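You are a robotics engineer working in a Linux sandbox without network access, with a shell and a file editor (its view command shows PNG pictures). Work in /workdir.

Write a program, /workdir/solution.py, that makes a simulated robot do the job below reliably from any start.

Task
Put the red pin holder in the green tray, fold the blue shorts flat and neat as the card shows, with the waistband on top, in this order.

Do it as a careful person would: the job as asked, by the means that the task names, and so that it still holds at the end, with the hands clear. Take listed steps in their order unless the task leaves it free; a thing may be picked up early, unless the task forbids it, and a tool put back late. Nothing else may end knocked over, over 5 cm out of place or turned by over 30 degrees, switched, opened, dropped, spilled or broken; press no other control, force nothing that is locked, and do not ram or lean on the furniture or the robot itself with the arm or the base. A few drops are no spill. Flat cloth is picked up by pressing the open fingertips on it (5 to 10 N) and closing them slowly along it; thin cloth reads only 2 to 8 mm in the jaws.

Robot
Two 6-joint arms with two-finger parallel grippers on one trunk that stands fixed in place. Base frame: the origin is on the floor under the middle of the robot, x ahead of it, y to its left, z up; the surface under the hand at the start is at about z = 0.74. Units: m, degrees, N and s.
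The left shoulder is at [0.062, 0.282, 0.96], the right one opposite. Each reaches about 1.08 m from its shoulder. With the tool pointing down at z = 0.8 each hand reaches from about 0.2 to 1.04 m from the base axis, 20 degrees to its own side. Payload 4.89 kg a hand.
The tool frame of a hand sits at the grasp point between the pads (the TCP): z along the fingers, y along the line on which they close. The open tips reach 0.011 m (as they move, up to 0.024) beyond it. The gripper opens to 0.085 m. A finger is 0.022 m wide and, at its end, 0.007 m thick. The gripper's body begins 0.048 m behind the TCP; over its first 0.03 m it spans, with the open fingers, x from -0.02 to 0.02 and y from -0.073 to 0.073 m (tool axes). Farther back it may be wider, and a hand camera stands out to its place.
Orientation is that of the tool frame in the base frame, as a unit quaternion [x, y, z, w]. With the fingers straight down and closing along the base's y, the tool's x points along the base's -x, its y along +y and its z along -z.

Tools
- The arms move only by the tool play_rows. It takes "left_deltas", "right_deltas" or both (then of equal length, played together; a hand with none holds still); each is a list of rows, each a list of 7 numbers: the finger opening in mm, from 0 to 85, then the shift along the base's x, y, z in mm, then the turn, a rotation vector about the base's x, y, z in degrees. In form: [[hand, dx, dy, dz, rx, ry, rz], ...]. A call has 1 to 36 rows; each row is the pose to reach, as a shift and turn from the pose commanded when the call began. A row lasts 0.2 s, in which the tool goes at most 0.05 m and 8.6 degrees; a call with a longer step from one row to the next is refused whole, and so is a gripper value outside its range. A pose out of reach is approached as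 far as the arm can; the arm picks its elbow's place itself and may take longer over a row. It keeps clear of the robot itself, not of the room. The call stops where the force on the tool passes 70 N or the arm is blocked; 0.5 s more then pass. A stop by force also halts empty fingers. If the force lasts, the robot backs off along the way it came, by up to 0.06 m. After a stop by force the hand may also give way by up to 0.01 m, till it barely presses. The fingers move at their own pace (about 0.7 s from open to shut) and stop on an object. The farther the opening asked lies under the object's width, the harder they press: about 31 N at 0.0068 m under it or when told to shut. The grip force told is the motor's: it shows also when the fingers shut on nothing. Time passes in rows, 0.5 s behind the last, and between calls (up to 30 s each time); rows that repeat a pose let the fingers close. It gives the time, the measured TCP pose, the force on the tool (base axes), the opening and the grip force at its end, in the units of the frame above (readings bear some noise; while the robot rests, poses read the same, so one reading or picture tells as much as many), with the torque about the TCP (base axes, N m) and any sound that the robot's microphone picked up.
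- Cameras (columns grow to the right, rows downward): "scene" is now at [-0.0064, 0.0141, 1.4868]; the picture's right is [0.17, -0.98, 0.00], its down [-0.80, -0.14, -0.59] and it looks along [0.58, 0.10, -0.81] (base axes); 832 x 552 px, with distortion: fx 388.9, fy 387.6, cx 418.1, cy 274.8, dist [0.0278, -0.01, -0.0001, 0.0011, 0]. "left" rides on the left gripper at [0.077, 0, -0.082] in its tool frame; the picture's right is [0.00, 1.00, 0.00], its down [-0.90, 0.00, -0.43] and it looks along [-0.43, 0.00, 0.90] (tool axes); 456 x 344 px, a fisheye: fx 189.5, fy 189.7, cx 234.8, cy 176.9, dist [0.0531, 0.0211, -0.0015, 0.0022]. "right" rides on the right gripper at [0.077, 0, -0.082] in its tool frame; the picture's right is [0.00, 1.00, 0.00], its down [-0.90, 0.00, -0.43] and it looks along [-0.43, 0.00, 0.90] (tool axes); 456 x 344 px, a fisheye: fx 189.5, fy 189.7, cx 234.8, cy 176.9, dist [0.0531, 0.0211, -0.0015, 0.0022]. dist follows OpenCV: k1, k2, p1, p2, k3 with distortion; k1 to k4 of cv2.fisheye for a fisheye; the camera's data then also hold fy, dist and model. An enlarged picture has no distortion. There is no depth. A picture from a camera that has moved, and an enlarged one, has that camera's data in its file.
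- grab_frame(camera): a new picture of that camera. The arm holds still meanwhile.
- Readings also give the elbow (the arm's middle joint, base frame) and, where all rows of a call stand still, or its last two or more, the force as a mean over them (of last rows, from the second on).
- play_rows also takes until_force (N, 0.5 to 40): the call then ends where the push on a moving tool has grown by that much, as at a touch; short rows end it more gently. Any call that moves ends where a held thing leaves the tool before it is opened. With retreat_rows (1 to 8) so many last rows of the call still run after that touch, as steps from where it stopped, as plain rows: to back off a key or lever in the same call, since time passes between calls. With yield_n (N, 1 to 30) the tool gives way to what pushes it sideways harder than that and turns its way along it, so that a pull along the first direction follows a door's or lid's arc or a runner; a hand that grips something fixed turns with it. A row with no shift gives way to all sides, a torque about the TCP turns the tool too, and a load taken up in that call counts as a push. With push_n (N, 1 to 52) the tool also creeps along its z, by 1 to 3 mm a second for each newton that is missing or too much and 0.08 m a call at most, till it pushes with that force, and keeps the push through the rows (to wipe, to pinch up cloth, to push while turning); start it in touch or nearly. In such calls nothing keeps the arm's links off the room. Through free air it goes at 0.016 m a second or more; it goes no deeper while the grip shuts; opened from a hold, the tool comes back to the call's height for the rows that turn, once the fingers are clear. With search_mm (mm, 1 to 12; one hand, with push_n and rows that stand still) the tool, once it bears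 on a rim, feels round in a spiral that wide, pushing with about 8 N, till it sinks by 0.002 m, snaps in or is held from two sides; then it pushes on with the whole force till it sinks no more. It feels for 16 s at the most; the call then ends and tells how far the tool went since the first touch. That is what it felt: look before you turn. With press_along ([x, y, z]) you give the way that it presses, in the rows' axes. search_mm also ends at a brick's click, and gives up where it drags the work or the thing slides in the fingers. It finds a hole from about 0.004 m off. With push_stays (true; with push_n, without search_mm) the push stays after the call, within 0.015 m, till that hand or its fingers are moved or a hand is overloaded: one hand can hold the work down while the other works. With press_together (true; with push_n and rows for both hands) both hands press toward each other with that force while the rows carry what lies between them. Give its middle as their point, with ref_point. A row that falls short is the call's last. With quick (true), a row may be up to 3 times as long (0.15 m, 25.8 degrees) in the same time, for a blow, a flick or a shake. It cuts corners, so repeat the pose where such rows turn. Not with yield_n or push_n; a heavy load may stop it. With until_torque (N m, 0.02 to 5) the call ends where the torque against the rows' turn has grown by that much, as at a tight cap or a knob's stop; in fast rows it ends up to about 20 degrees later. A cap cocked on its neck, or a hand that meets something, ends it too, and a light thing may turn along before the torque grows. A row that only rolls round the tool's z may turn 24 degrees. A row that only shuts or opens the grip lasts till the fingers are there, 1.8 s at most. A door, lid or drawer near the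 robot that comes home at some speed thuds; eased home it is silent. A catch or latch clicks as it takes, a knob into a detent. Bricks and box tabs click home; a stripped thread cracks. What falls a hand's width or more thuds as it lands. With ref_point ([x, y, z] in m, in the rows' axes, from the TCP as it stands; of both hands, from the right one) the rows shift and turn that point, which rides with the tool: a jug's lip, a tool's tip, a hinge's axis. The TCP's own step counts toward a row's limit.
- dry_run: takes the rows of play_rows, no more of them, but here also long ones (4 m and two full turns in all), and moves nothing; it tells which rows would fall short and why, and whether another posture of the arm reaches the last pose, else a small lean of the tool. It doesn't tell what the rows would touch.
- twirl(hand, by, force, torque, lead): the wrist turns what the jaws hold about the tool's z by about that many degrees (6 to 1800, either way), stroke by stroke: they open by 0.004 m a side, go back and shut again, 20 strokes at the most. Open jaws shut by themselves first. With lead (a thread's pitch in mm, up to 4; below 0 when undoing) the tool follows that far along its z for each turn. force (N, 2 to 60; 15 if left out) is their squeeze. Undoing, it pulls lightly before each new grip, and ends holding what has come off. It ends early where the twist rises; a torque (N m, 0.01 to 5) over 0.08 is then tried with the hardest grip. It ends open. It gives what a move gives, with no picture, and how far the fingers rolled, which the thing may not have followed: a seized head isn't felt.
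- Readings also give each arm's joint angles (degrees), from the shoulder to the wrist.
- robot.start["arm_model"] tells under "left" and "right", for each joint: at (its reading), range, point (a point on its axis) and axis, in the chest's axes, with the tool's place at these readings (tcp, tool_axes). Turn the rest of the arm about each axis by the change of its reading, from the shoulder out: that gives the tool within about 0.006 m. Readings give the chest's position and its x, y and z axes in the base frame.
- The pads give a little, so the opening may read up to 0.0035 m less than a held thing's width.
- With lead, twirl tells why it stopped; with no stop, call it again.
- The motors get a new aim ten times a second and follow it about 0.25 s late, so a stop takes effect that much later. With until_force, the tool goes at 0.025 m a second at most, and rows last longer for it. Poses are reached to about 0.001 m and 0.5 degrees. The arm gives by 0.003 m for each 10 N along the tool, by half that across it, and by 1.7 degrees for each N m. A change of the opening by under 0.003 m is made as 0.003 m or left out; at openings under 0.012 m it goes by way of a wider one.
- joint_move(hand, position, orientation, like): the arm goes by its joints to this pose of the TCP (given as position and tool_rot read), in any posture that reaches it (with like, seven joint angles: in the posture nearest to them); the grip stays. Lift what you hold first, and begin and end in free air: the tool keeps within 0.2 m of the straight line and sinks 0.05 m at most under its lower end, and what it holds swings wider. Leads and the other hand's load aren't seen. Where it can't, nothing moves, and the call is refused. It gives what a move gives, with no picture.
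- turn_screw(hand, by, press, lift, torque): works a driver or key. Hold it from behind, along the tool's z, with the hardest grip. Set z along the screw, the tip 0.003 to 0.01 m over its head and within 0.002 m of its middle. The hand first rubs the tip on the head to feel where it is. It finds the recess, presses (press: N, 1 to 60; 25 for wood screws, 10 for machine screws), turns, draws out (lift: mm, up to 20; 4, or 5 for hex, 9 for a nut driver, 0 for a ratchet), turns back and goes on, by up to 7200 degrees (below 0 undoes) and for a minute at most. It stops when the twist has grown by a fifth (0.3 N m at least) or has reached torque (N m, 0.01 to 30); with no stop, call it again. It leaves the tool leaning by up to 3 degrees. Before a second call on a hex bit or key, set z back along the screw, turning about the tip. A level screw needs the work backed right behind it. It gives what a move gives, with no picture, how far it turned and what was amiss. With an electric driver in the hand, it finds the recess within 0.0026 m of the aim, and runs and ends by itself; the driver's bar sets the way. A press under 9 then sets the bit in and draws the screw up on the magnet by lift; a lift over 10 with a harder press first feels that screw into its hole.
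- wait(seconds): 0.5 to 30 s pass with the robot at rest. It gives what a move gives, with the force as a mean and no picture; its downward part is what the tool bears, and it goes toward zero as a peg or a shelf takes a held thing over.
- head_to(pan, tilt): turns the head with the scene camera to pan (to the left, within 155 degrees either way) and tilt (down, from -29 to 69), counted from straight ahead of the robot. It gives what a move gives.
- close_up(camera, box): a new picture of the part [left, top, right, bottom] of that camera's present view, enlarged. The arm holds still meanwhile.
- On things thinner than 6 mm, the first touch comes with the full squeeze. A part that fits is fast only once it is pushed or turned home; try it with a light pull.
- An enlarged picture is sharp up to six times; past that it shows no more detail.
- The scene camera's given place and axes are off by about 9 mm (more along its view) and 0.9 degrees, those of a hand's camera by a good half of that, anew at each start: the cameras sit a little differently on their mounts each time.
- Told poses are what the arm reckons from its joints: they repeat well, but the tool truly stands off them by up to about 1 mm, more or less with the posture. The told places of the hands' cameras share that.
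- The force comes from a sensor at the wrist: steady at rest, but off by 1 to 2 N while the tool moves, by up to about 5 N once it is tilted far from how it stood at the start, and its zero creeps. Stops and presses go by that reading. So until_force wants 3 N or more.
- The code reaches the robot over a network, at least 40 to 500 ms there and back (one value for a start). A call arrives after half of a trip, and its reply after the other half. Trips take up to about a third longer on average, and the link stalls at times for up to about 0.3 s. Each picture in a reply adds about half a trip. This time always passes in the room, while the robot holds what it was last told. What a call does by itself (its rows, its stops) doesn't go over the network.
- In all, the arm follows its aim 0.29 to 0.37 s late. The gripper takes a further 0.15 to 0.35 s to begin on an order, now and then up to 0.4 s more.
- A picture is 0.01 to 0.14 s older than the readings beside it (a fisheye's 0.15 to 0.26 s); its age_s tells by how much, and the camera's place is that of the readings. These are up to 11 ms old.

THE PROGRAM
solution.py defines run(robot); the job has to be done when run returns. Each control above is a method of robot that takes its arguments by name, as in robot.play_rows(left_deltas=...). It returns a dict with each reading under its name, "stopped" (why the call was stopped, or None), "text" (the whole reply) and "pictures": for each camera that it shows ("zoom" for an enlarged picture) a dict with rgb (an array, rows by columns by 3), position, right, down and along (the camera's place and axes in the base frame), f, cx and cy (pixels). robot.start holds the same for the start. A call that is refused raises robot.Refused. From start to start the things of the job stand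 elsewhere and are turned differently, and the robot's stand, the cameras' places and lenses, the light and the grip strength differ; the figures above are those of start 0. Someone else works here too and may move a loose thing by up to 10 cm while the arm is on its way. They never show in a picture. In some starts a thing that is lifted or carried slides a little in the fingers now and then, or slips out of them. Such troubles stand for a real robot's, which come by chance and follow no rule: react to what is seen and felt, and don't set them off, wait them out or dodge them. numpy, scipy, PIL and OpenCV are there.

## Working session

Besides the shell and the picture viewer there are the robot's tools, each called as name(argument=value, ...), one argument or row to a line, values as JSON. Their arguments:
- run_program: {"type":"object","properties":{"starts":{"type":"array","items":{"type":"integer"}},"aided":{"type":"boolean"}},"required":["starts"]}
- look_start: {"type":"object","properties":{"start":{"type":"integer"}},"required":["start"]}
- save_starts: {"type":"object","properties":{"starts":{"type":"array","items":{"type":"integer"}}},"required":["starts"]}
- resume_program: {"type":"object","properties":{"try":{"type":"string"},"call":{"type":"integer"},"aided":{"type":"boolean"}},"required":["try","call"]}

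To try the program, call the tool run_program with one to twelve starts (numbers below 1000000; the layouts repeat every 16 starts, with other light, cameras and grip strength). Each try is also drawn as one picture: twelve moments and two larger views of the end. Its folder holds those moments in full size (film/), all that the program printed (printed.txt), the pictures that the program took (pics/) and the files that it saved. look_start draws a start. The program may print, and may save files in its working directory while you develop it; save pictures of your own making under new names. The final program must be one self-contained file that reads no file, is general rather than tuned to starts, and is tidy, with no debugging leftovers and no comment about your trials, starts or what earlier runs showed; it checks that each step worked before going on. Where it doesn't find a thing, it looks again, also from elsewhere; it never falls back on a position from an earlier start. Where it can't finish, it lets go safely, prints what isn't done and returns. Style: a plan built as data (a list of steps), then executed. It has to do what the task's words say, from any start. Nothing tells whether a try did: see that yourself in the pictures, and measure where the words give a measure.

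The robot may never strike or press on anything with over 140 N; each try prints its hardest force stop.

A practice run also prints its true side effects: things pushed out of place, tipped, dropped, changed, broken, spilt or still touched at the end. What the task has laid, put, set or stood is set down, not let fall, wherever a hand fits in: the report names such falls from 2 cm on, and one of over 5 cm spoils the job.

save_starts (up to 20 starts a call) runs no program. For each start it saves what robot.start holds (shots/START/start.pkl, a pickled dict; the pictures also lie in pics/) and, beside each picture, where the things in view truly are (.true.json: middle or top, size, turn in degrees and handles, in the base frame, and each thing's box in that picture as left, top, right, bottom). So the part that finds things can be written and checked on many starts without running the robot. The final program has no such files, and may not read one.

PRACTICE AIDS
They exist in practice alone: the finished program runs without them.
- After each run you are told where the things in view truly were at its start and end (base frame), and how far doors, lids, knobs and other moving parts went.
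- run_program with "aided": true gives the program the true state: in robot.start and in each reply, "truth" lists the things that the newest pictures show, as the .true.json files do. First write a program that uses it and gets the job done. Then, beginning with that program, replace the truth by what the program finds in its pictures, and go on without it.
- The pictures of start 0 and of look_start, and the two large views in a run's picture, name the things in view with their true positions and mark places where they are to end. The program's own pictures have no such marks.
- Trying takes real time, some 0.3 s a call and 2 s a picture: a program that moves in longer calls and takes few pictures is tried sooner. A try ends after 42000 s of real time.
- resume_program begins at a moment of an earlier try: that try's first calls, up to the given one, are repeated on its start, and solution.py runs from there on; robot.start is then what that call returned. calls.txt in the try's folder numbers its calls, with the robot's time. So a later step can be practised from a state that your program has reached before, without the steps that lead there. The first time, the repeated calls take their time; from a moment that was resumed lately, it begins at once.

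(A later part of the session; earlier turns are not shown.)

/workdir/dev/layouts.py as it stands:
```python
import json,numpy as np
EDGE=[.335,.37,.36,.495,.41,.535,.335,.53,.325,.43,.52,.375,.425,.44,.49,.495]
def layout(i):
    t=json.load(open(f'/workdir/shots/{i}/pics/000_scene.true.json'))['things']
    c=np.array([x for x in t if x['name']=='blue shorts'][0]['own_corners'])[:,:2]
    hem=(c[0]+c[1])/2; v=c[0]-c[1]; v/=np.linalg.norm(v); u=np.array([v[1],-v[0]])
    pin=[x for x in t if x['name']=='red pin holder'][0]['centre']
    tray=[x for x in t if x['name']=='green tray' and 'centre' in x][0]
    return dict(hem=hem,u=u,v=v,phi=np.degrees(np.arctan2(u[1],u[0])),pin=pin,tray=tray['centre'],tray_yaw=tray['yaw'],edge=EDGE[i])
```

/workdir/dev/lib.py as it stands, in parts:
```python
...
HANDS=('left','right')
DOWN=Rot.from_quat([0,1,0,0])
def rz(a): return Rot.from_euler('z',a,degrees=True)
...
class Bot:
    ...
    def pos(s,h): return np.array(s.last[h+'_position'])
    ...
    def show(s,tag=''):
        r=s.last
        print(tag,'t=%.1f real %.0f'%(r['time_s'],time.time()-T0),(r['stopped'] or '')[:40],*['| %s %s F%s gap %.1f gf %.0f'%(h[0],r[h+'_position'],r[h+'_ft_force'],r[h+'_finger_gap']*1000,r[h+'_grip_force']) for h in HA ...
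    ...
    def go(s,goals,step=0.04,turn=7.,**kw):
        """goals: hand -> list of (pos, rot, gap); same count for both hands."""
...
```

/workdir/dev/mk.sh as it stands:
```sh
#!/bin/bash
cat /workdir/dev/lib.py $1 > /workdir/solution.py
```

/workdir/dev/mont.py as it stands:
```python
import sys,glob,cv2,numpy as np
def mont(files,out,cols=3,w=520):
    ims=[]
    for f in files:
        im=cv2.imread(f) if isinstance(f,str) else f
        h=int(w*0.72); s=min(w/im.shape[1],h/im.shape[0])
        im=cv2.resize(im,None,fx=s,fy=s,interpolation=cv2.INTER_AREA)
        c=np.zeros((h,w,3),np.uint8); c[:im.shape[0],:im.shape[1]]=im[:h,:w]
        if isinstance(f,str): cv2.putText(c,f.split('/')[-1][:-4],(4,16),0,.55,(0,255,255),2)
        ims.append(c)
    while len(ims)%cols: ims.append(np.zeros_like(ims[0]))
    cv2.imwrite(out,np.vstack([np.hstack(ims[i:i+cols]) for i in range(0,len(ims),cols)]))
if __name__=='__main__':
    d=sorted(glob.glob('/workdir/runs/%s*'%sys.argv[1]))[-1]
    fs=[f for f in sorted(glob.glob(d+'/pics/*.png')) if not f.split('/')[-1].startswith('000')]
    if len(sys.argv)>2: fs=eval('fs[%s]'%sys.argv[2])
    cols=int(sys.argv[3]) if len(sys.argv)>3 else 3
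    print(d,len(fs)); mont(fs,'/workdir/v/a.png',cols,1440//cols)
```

resume_program(
  try="runs/004_start0",
  call=13,
  aided=true,
)

```text
start 0: the program ran to its end; ended at 76 s after 28 calls; force stops 0; side effects: none; picture: runs/006_start0/film.png
truly, at the start (base frame, m): red pin holder middle [0.605, -0.266, 0.758], turned -45.0 degrees; green tray top [0.486, 0.463, 0.744], turned -79.0 degrees; blue shorts middle [0.547, 0.08, 0.743], its own corners (two of the hem, then the upper outer ends) [[0.366, 0.32, 0.748], [0.365, -0.16, 0.748], [0.729, -0.068, 0.748], [0.729, 0.224, 0.752]], the middle of its top edge [0.73, 0.08, 0.742], 100% lying open; green tray middle [0.486, 0.463, 0.752], turned -79.0 degrees; folding card middle [0.881, 0.085, 0.873], turned -89.0 degrees; paper bag pack middle [0.935, -0.31, 0.755], turned -88.0 degrees
truly, at the end (base frame, m): red pin holder middle [0.605, -0.266, 0.758], turned -45.0 degrees; green tray top [0.486, 0.463, 0.744], turned -79.0 degrees; blue shorts middle [0.642, -0.031, 0.75], its own corners (two of the hem, then the upper outer ends) [[0.559, -0.162, 0.742], [0.588, -0.138, 0.741], [0.542, -0.065, 0.756], [0.552, -0.087, 0.742]], the middle of its top edge [0.543, 0.057, 0.741], 31% lying open; green tray middle [0.486, 0.463, 0.752], turned -79.0 degrees; paper bag pack middle [0.935, -0.31, 0.755], turned -88.0 degrees; folding card middle [0.901, 0.085, 0.873], turned -89.0 degrees
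.6202, 0.1797, 0.8804] F[-0.1, 0.2, -0.3] gap 39.8 gf 0 | r [0.6193, -0.2601, 0.8802] F[-0.2, 0.7, -0.5] gap 40.6 gf 0
   T [[0.75, -0.153, 0.758], [0.663, -0.139, 0.761], [0.733, -0.061, 0.742], [0.729, -0.08, 0.752]] neck [0.732, 0.066, 0.754] top 0.778 open 0.3
[ 0.555 -0.16 ] [0.757 0.074]
[np.float64(0.574), np.float64(0.05399999999999999)] [np.float64(0.572), np.float64(-0.12300000000000001)]
above t=52.4 real 402  | l [0.5741, 0.0535, 0.7744] F[-1.0, 0.2, 1.4] gap 43.7 gf 0 | r [0.5723, -0.1224, 0.7738] F[0.1, 0.4, 0.3] gap 44.5 gf 0
shut t=56.2 real 511  | l [0.573, 0.0532, 0.7746] F[-1.7, -1.4, 8.2] gap 9.7 gf 30 | r [0.5744, -0.1218, 0.7725] F[3.0, 2.4, 8.8] gap 8.2 gf 30
   T [[0.732, -0.16, 0.758], [0.644, -0.141, 0.762], [0.727, -0.062, 0.742], [0.724, -0.082, 0.752]] neck [0.727, 0.065, 0.755] top 0.779 open 0.29
up t=60.4 real 624  | l [0.4832, 0.0555, 0.9758] F[0.1, -7.7, -0.9] gap 8.2 gf 25 | r [0.4823, -0.1237, 0.9732] F[-0.1, 8.0, -0.9] gap 6.6 gf 26
   T [[0.492, -0.156, 0.788], [0.503, -0.136, 0.806], [0.444, -0.064, 0.782], [0.47, -0.084, 0.785]] neck [0.473, 0.06, 0.778] top 0.97 open 0.09
down t=65.0 real 752  | l [0.7225, 0.0549, 0.7874] F[-0.9, -7.9, -0.8] gap 7.4 gf 24 | r [0.7237, -0.1245, 0.7845] F[-1.0, 8.5, 0.6] gap 6.6 gf 25
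   T [[0.558, -0.162, 0.742], [0.588, -0.138, 0.741], [0.542, -0.065, 0.757], [0.552, -0.087, 0.742]] neck [0.543, 0.057, 0.741] top 0.785 open 0.29
   >> ['left hand out of reach, approached as far as the arm can: row 5 (row 5: joint 3 at its end (1 is at the shoulder); short by 0.007 m and 0.0 degrees)']
open t=69.0 real 819  | l [0.7516, 0.0587, 0.7989] F[-0.2, -0.3, -1.3] gap 23.8 gf 0 | r [0.7548, -0.1273, 0.8036] F[-0.8, 1.7, -0.8] gap 23.8 gf 0
   T [[0.559, -0.162, 0.742], [0.588, -0.138, 0.741], [0.542, -0.065, 0.756], [0.552, -0.087, 0.742]] neck [0.543, 0.057, 0.741] top 0.777 open 0.31
away t=72.7 real 826  | l [0.5496, -0.0404, 1.0199] F[0.1, 0.3, 0.4] gap 85.0 gf 0 | r [0.6203, -0.2997, 0.8998] F[0.5, 0.3, -0.4] gap 43.7 gf 0
   T [[0.559, -0.162, 0.742], [0.588, -0.138, 0.741], [0.542, -0.065, 0.756], [0.552, -0.087, 0.742]] neck [0.543, 0.057, 0.741] top 0.777 open 0.31
away t=75.6 real 835  | l [0.5501, 0.3005, 1.0198] F[0.0, 0.2, 0.0] gap 85.0 gf 0 | r [0.6203, -0.2994, 0.8999] F[-0.2, 0.2, -0.3] gap 43.7 gf 0
   T [[0.559, -0.162, 0.742], [0.588, -0.138, 0.741], [0.542, -0.065, 0.756], [0.552, -0.087, 0.742]] neck [0.543, 0.057, 0.741] top 0.777 open 0.31
[ 0.534 -0.166] [0.754 0.071]
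```

```bash
cd /workdir; d=$(ls -d runs/* | tail -1); head -c 2600 $d/printed.txt; python3 dev/mont.py $(basename $d) 2:
```

```text
   T [[0.37, -0.158, 0.757], [0.367, -0.149, 0.742], [0.732, -0.061, 0.743], [0.725, -0.064, 0.769]] neck [0.734, 0.07, 0.758] top 0.769 open 0.52
wiped t=27.3 real 44  | l [0.7118, 0.0603, 0.811] F[0.1, -0.5, -0.3] gap 0.0 gf 25 | r [0.4505, -0.3, 0.9499] F[-0.2, 0.3, -0.1] gap 24.2 gf 0
   T [[0.37, -0.163, 0.747], [0.367, -0.149, 0.742], [0.732, -0.061, 0.743], [0.727, -0.078, 0.76]] neck [0.734, 0.065, 0.76] top 0.763 open 0.53
pressed t=30.3 real 71  | l [0.7118, 0.0595, 0.829] F[0.0, 0.4, -0.5] gap 40.2 gf 0 | r [0.4504, -0.3, 0.9498] F[0.1, -0.1, -0.2] gap 24.2 gf 0
   T [[0.37, -0.163, 0.747], [0.367, -0.148, 0.742], [0.733, -0.06, 0.743], [0.729, -0.077, 0.761]] neck [0.733, 0.067, 0.754] top 0.761 open 0.53
above t=34.3 real 85  | l [0.3979, 0.0315, 0.7722] F[0.1, 0.7, 0.3] gap 40.2 gf 0 | r [0.3976, -0.1341, 0.7723] F[-0.1, 0.6, -0.2] gap 40.2 gf 0
shut t=37.7 real 163  | l [0.4157, 0.0307, 0.7681] F[-2.4, 0.3, 8.6] gap 9.4 gf 30 | r [0.4153, -0.1332, 0.7689] F[-3.1, 0.9, 7.7] gap 9.0 gf 31
   T [[0.397, -0.159, 0.749], [0.388, -0.146, 0.742], [0.731, -0.062, 0.743], [0.727, -0.078, 0.761]] neck [0.733, 0.065, 0.755] top 0.762 open 0.49
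mid t=40.7 real 236  | l [0.5587, 0.0333, 0.9074] F[-0.6, -5.2, -0.6] gap 9.0 gf 29 | r [0.5577, -0.136, 0.9076] F[0.0, 6.4, -0.7] gap 8.6 gf 30
   T [[0.539, -0.16, 0.873], [0.534, -0.143, 0.859], [0.733, -0.061, 0.743], [0.729, -0.078, 0.761]] neck [0.732, 0.066, 0.756] top 0.897 open 0.28
end t=43.7 real 305  | l [0.7011, 0.0336, 0.7812] F[-0.2, -4.4, 1.9] gap 9.0 gf 29 | r [0.7005, -0.1357, 0.7814] F[-0.9, 6.2, 0.1] gap 8.6 gf 31
   T [[0.674, -0.16, 0.755], [0.663, -0.143, 0.751], [0.733, -0.061, 0.743], [0.728, -0.079, 0.757]] neck [0.731, 0.066, 0.756] top 0.774 open 0.27
open t=47.8 real 378  | l [0.731, 0.0352, 0.839] F[0.1, -0.4, -0.4] gap 19.5 gf 0 | r [0.7308, -0.1374, 0.8404] F[-0.3, 0.9, -0.8] gap 20.3 gf 0
   T [[0.75, -0.153, 0.757], [0.663, -0.139, 0.761], [0.733, -0.061, 0.742], [0.729, -0.08, 0.752]] neck [0.732, 0.066, 0.754] top 0.778 open 0.3
away t=49.8 real 387  | l [0.6202, 0.1797, 0.8804] F[-0.1, 0.2, -0.3] gap 39.8 gf 0 | r [0.6193, -0.2601, 0.8802] F[-0.2, 0.7, -0.5] gap 40.6 gf 0
   T [[0.75, -0.153, 0.758], [0.663, -0.139, 0.761], [0.733, -0.061, 0.742], [0.729, -0.08, 0.752]] neck [0.732, 0.066, 0.754] top 0.778 open 0.3
[ 0.555 -0.16 ] [0.757 0.074]
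[np.float64(0.574), np.float64(0.05399999999999999)] [np.float64(0.572), np.float64(-0.12300000000000001)]
above t=52.4 real 402  | l [0.5741, 0.0535, 0.7744] F[-1.0, 0.2, 1.4] gap 43.7 gf 0 | r [0.5723, -0.1224, 0.7738] F[0.1, 0.4, 0/workdir/runs/006_start0 11
```

View /workdir/v/a.png

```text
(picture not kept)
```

```bash
cd /workdir
cat > dev/e5.py <<'EOF'
def run(robot):
    b=Bot(robot); t=[x for x in robot.start['truth'] if x['name']=='blue shorts'][0]
    c=np.array(t['own_corners'])[:,:2].mean(0)
    S={'left':1,'right':-1}
    b.go({h:[([b.pos(h)[0],b.pos(h)[1],1.06],DOWN,85),([c[0]-0.02,c[1]+0.24*S[h],1.06],DOWN,85)] for h in HANDS},step=0.048); b.show('A')
    for h in HANDS: robot.grab_frame(camera=h)
    robot.grab_frame(camera='scene')
    r=robot.close_up(camera='left',box=[40,10,300,205]); print(r['text'],{k:(v if k!='rgb' else v.shape) for k,v in r['pictures']['zoom'].items()})
    b.go({h:[([c[0]-0.02,c[1]+0.11*S[h],0.93],rz(-90*S[h])*DOWN,85)] for h in HANDS},step=0.048,turn=8.4); b.show('B')
    for h in HANDS: robot.grab_frame(camera=h)
    print(time.time())
EOF
dev/mk.sh dev/e5.py
```

```text
(no output)
```

run_program(
  starts=[2,3,4,5,10,14],
  aided=true,
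)

```text
start 2: the program ran to its end; ended at 7 s after 8 calls; force stops 0; side effects: none; picture: runs/007_start2/film.png
truly, at the start (base frame, m): red pin holder middle [0.71, -0.298, 0.758], turned 135.0 degrees; green tray top [0.666, 0.484, 0.744], turned -55.0 degrees; blue shorts middle [0.678, 0.059, 0.743], its own corners (two of the hem, then the upper outer ends) [[0.492, 0.295, 0.748], [0.502, -0.185, 0.748], [0.864, -0.085, 0.748], [0.857, 0.207, 0.752]], the middle of its top edge [0.861, 0.063, 0.742], 100% lying open; green tray middle [0.666, 0.484, 0.752], turned -55.0 degrees
truly, at the end (base frame, m): red pin holder middle [0.71, -0.298, 0.758], turned 135.0 degrees; green tray top [0.666, 0.484, 0.744], turned -55.0 degrees; blue shorts middle [0.678, 0.059, 0.743], its own corners (two of the hem, then the upper outer ends) [[0.492, 0.295, 0.748], [0.502, -0.185, 0.748], [0.864, -0.085, 0.748], [0.857, 0.207, 0.752]], the middle of its top edge [0.861, 0.063, 0.742], 100% lying open; green tray middle [0.666, 0.484, 0.752], turned -55.0 degrees; folding card middle [1.007, 0.044, 0.873], turned -85.0 degrees
A t=2.1 real 6  | l [0.6578, 0.2974, 1.06] F[0.3, 0.2, -0.4] gap 85.3 gf 0 | r [0.6578, -0.1825, 1.0604] F[0.3, -0.1, -0.3] gap 85.3 gf 0
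0.93 times; it has an f, cx and cy of its own {'position': array([0.5815, 0.2971, 1.1414]), 'right': array([9.e-04, 1.e+00, 3.e-04]), 'down': array([ 9.023e-01, -9.000e-04,  4.310e-01]), 'along': array([ 4.310e-01, -1.000e-04, -9.023e-01]), 'f': 175.5, 'cx': 376.2, 'cy': 376.2, 'age_s': 0.2, 'rgb': (456, 456, 3)}
B t=6.5 real 21  | l [0.6595, 0.1683, 0.9305] F[0.5, 0.2, -0.1] gap 85.3 gf 0 | r [0.6592, -0.0518, 0.9299] F[-0.1, -0.3, -0.2] gap 85.3 gf 0
1798654960.599691

start 3: the program ran to its end; ended at 9 s after 8 calls; force stops 0; side effects: none; picture: runs/007_start3/film.png
truly, at the start (base frame, m): red pin holder middle [0.834, -0.552, 0.758], turned -67.0 degrees; green tray top [0.759, 0.307, 0.744], turned -115.0 degrees; blue shorts middle [0.737, -0.089, 0.743], its own corners (two of the hem, then the upper outer ends) [[0.569, 0.16, 0.748], [0.543, -0.318, 0.748], [0.91, -0.245, 0.753], [0.924, 0.045, 0.758]], the middle of its top edge [0.918, -0.099, 0.749], 100% lying open; green tray middle [0.759, 0.307, 0.752], turned -115.0 degrees
truly, at the end (base frame, m): red pin holder middle [0.834, -0.552, 0.758], turned -67.0 degrees; green tray top [0.759, 0.307, 0.744], turned -115.0 degrees; blue shorts middle [0.737, -0.089, 0.743], its own corners (two of the hem, then the upper outer ends) [[0.569, 0.16, 0.748], [0.543, -0.318, 0.748], [0.91, -0.245, 0.753], [0.924, 0.045, 0.758]], the middle of its top edge [0.918, -0.099, 0.749], 100% lying open; folding card middle [1.017, -0.04, 0.873], turned -93.0 degrees; green tray middle [0.759, 0.307, 0.752], turned -115.0 degrees
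A t=4.0 real 13  | l [0.7163, 0.1504, 1.0595] F[0.7, 1.0, -0.5] gap 85.2 gf 0 | r [0.716, -0.3304, 1.0605] F[0.0, 0.5, -0.1] gap 85.2 gf 0
0.93 times; it has an f, cx and cy of its own {'position': array([0.6394, 0.1513, 1.141 ]), 'right': array([ 9.0e-04,  1.0e+00, -1.7e-03]), 'down': array([ 9.017e-01, -2.000e-04,  4.323e-01]), 'along': array([ 0.4323, -0.002 , -0.9017]), 'f': 175.5, 'cx': 376.2, 'cy': 376.2, 'age_s': 0.236, 'rgb': (456, 456, 3)}
B t=8.5 real 28  | l [0.7168, 0.0206, 0.9303] F[1.5, 1.5, 0.5] gap 85.2 gf 0 | r [0.7174, -0.1989, 0.9302] F[0.4, 0.2, 0.4] gap 85.2 gf 0
1798654971.0429475

start 4: the program ran to its end; ended at 5 s after 8 calls; force stops 0; side effects: none; picture: runs/007_start4/film.png
truly, at the start (base frame, m): red pin holder middle [0.735, -0.261, 0.758], turned -48.0 degrees; green tray top [0.76, 0.371, 0.744], turned -115.0 degrees; blue shorts middle [0.701, 0.002, 0.743], its own corners (two of the hem, then the upper outer ends) [[0.578, 0.276, 0.748], [0.471, -0.192, 0.748], [0.846, -0.182, 0.748], [0.911, 0.103, 0.751]], the middle of its top edge [0.88, -0.038, 0.742], 100% lying open; green tray middle [0.76, 0.371, 0.752], turned -115.0 degrees
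truly, at the end (base frame, m): red pin holder middle [0.735, -0.261, 0.758], turned -48.0 degrees; green tray top [0.76, 0.371, 0.744], turned -115.0 degrees; blue shorts middle [0.701, 0.002, 0.743], its own corners (two of the hem, then the upper outer ends) [[0.578, 0.276, 0.748], [0.471, -0.192, 0.748], [0.846, -0.182, 0.748], [0.911, 0.103, 0.751]], the middle of its top edge [0.88, -0.038, 0.742], 100% lying open; green tray middle [0.76, 0.371, 0.752], turned -115.0 degrees; folding card middle [1.073, -0.017, 0.873], turned -82.0 degrees
A t=1.7 real 4  | l [0.6813, 0.2411, 1.0603] F[0.2, 0.6, 0.4] gap 85.1 gf 0 | r [0.6815, -0.2386, 1.06] F[0.0, 0.2, 0.3] gap 85.1 gf 0
0.93 times; it has an f, cx and cy of its own {'position': array([0.6043, 0.2408, 1.1414]), 'right': array([-2.2e-03,  1.0e+00,  1.0e-04]), 'down': array([0.9028, 0.0019, 0.43  ]), 'along': array([ 0.43  ,  0.0011, -0.9028]), 'f': 175.5, 'cx': 376.2, 'cy': 376.2, 'age_s': 0.197, 'rgb': (456, 456, 3)}
B t=5.0 real 20  | l [0.6816, 0.1104, 0.9299] F[-0.5, 0.4, 0.2] gap 85.1 gf 0 | r [0.6816, -0.1084, 0.9302] F[-0.3, -0.1, 0.1] gap 85.1 gf 0
1798654959.5993109

start 5: the program ran to its end; ended at 6 s after 8 calls; force stops 0; side effects: none; picture: runs/007_start5/film.png
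truly, at the start (base frame, m): red pin holder middle [0.879, -0.487, 0.758], turned -41.0 degrees; green tray top [0.83, 0.261, 0.744], turned -107.0 degrees; blue shorts middle [0.77, -0.152, 0.743], its own corners (two of the hem, then the upper outer ends) [[0.572, 0.074, 0.748], [0.607, -0.405, 0.748], [0.963, -0.286, 0.748], [0.941, 0.005, 0.752]], the middle of its top edge [0.953, -0.139, 0.742], 100% lying open; green tray middle [0.83, 0.261, 0.752], turned -107.0 degrees
truly, at the end (base frame, m): red pin holder middle [0.879, -0.487, 0.758], turned -41.0 degrees; green tray top [0.83, 0.261, 0.744], turned -107.0 degrees; blue shorts middle [0.77, -0.152, 0.743], its own corners (two of the hem, then the upper outer ends) [[0.572, 0.074, 0.748], [0.607, -0.405, 0.748], [0.963, -0.286, 0.748], [0.941, 0.005, 0.752]], the middle of its top edge [0.953, -0.139, 0.742], 100% lying open; folding card middle [1.096, -0.075, 0.873], turned -88.0 degrees; green tray middle [0.83, 0.261, 0.752], turned -107.0 degrees
A t=2.1 real 6  | l [0.7512, 0.0868, 1.0597] F[-0.4, -0.1, 1.0] gap 85.2 gf 0 | r [0.7505, -0.3931, 1.0598] F[-0.1, 0.4, -0.4] gap 85.2 gf 0
0.93 times; it has an f, cx and cy of its own {'position': array([0.6742, 0.0877, 1.1411]), 'right': array([-7.e-04,  1.e+00, -1.e-03]), 'down': array([0.9024, 0.0011, 0.4309]), 'along': array([ 4.309e-01, -6.000e-04, -9.024e-01]), 'f': 175.5, 'cx': 376.2, 'cy': 376.2, 'age_s': 0.177, 'rgb': (456, 456, 3)}
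B t=5.7 real 20  | l [0.7501, -0.0433, 0.9302] F[-0.7, 1.0, 0.2] gap 85.2 gf 0 | r [0.7512, -0.2628, 0.93] F[0.1, -0.7, 0.2] gap 85.2 gf 0
1798654962.0868895

start 10: the program ran to its end; ended at 7 s after 8 calls; force stops 0; side effects: none; picture: runs/007_start10/film.png
truly, at the start (base frame, m): red pin holder middle [0.933, -0.275, 0.758], turned -171.0 degrees; green tray top [0.823, 0.359, 0.744], turned -81.0 degrees; blue shorts middle [0.823, -0.012, 0.743], its own corners (two of the hem, then the upper outer ends) [[0.642, 0.228, 0.748], [0.642, -0.252, 0.748], [1.006, -0.16, 0.748], [1.005, 0.132, 0.752]], the middle of its top edge [1.006, -0.012, 0.742], 100% lying open; green tray middle [0.823, 0.359, 0.752], turned -81.0 degrees
truly, at the end (base frame, m): red pin holder middle [0.933, -0.275, 0.758], turned -171.0 degrees; green tray top [0.823, 0.359, 0.744], turned -81.0 degrees; blue shorts middle [0.823, -0.012, 0.743], its own corners (two of the hem, then the upper outer ends) [[0.642, 0.228, 0.748], [0.642, -0.252, 0.748], [1.006, -0.16, 0.748], [1.005, 0.132, 0.752]], the middle of its top edge [1.006, -0.012, 0.742], 100% lying open; green tray middle [0.823, 0.359, 0.752], turned -81.0 degrees; folding card middle [1.201, 0.05, 0.873], turned -78.0 degrees
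A t=2.8 real 10  | l [0.8035, 0.2277, 1.0604] F[-0.1, 0.3, 0.2] gap 85.3 gf 0 | r [0.8032, -0.2522, 1.0609] F[0.1, 0.1, -0.4] gap 85.3 gf 0
0.93 times; it has an f, cx and cy of its own {'position': array([0.726 , 0.227 , 1.1417]), 'right': array([-3.e-04,  1.e+00,  9.e-04]), 'down': array([ 9.023e-01, -1.000e-04,  4.311e-01]), 'along': array([ 0.4311,  0.001 , -0.9023]), 'f': 175.5, 'cx': 376.2, 'cy': 376.2, 'age_s': 0.224, 'rgb': (456, 456, 3)}
B t=7.0 real 23  | l [0.8039, 0.0963, 0.9299] F[0.2, 0.5, 0.3] gap 85.3 gf 0 | r [0.8039, -0.1238, 0.9297] F[0.4, 0.3, 0.0] gap 85.3 gf 0
1798654963.117092

start 14: the program ran to its end; ended at 7 s after 8 calls; force stops 0; side effects: none; picture: runs/007_start14/film.png
truly, at the start (base frame, m): red pin holder middle [0.818, -0.18, 0.758], turned -12.0 degrees; green tray top [0.816, 0.411, 0.744], turned -90.0 degrees; blue shorts middle [0.751, 0.074, 0.743], its own corners (two of the hem, then the upper outer ends) [[0.565, 0.31, 0.748], [0.574, -0.169, 0.748], [0.936, -0.07, 0.748], [0.93, 0.222, 0.751]], the middle of its top edge [0.934, 0.078, 0.742], 100% lying open; green tray middle [0.816, 0.411, 0.752], turned -90.0 degrees
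truly, at the end (base frame, m): red pin holder middle [0.818, -0.18, 0.758], turned -12.0 degrees; green tray top [0.816, 0.411, 0.744], turned -90.0 degrees; blue shorts middle [0.751, 0.074, 0.743], its own corners (two of the hem, then the upper outer ends) [[0.565, 0.31, 0.748], [0.574, -0.169, 0.748], [0.936, -0.07, 0.748], [0.93, 0.222, 0.751]], the middle of its top edge [0.934, 0.078, 0.742], 100% lying open; green tray middle [0.816, 0.411, 0.752], turned -90.0 degrees; folding card middle [1.14, 0.003, 0.873], turned -86.0 degrees
A t=2.0 real 7  | l [0.7312, 0.3137, 1.0603] F[0.2, -0.9, 0.1] gap 85.2 gf 0 | r [0.7315, -0.1668, 1.06] F[0.0, 0.0, 0.6] gap 85.2 gf 0
0.93 times; it has an f, cx and cy of its own {'position': array([0.6539, 0.3142, 1.1415]), 'right': array([-2.2e-03,  1.0e+00, -6.0e-04]), 'down': array([0.9025, 0.0023, 0.4309]), 'along': array([ 4.309e-01,  4.000e-04, -9.025e-01]), 'f': 175.5, 'cx': 376.2, 'cy': 376.2, 'age_s': 0.202, 'rgb': (456, 456, 3)}
B t=6.4 real 23  | l [0.7311, 0.1828, 0.9296] F[0.8, 0.3, 0.0] gap 85.2 gf 0 | r [0.7315, -0.0366, 0.9305] F[-0.9, 0.2, 0.6] gap 85.2 gf 0
1798654964.720959
```

```bash
cd /workdir; for d in $(ls -d runs/* | tail -6); do echo $d $(stat -c %y $d/solution.py | cut -c12-19) $(stat -c %y $d/printed.txt | cut -c12-19); done; ls $d/pics; cd dev; python3 -c "
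from mont import *
fs=[]
for d in sorted(glob.glob('../runs/*'))[-6:][:4]:
    fs+=[f for f in sorted(glob.glob(d+'/pics/*.png')) if '000_' not in f and 'scene' not in f]
mont(fs,'../v/a.png',5,300)"
```

```text
runs/007_start10 18:22:16 18:22:43
runs/007_start14 18:22:16 18:22:44
runs/007_start2 18:22:15 18:22:40
runs/007_start3 18:22:19 18:22:51
runs/007_start4 18:22:16 18:22:39
runs/007_start5 18:22:17 18:22:42
000_left.json
000_left.png
000_right.json
000_right.png
000_scene.json
000_scene.png
002_left.json
002_left.png
003_right.json
003_right.png
004_scene.json
004_scene.png
005_zoom.json
005_zoom.png
007_left.json
007_left.png
008_right.json
008_right.png
```

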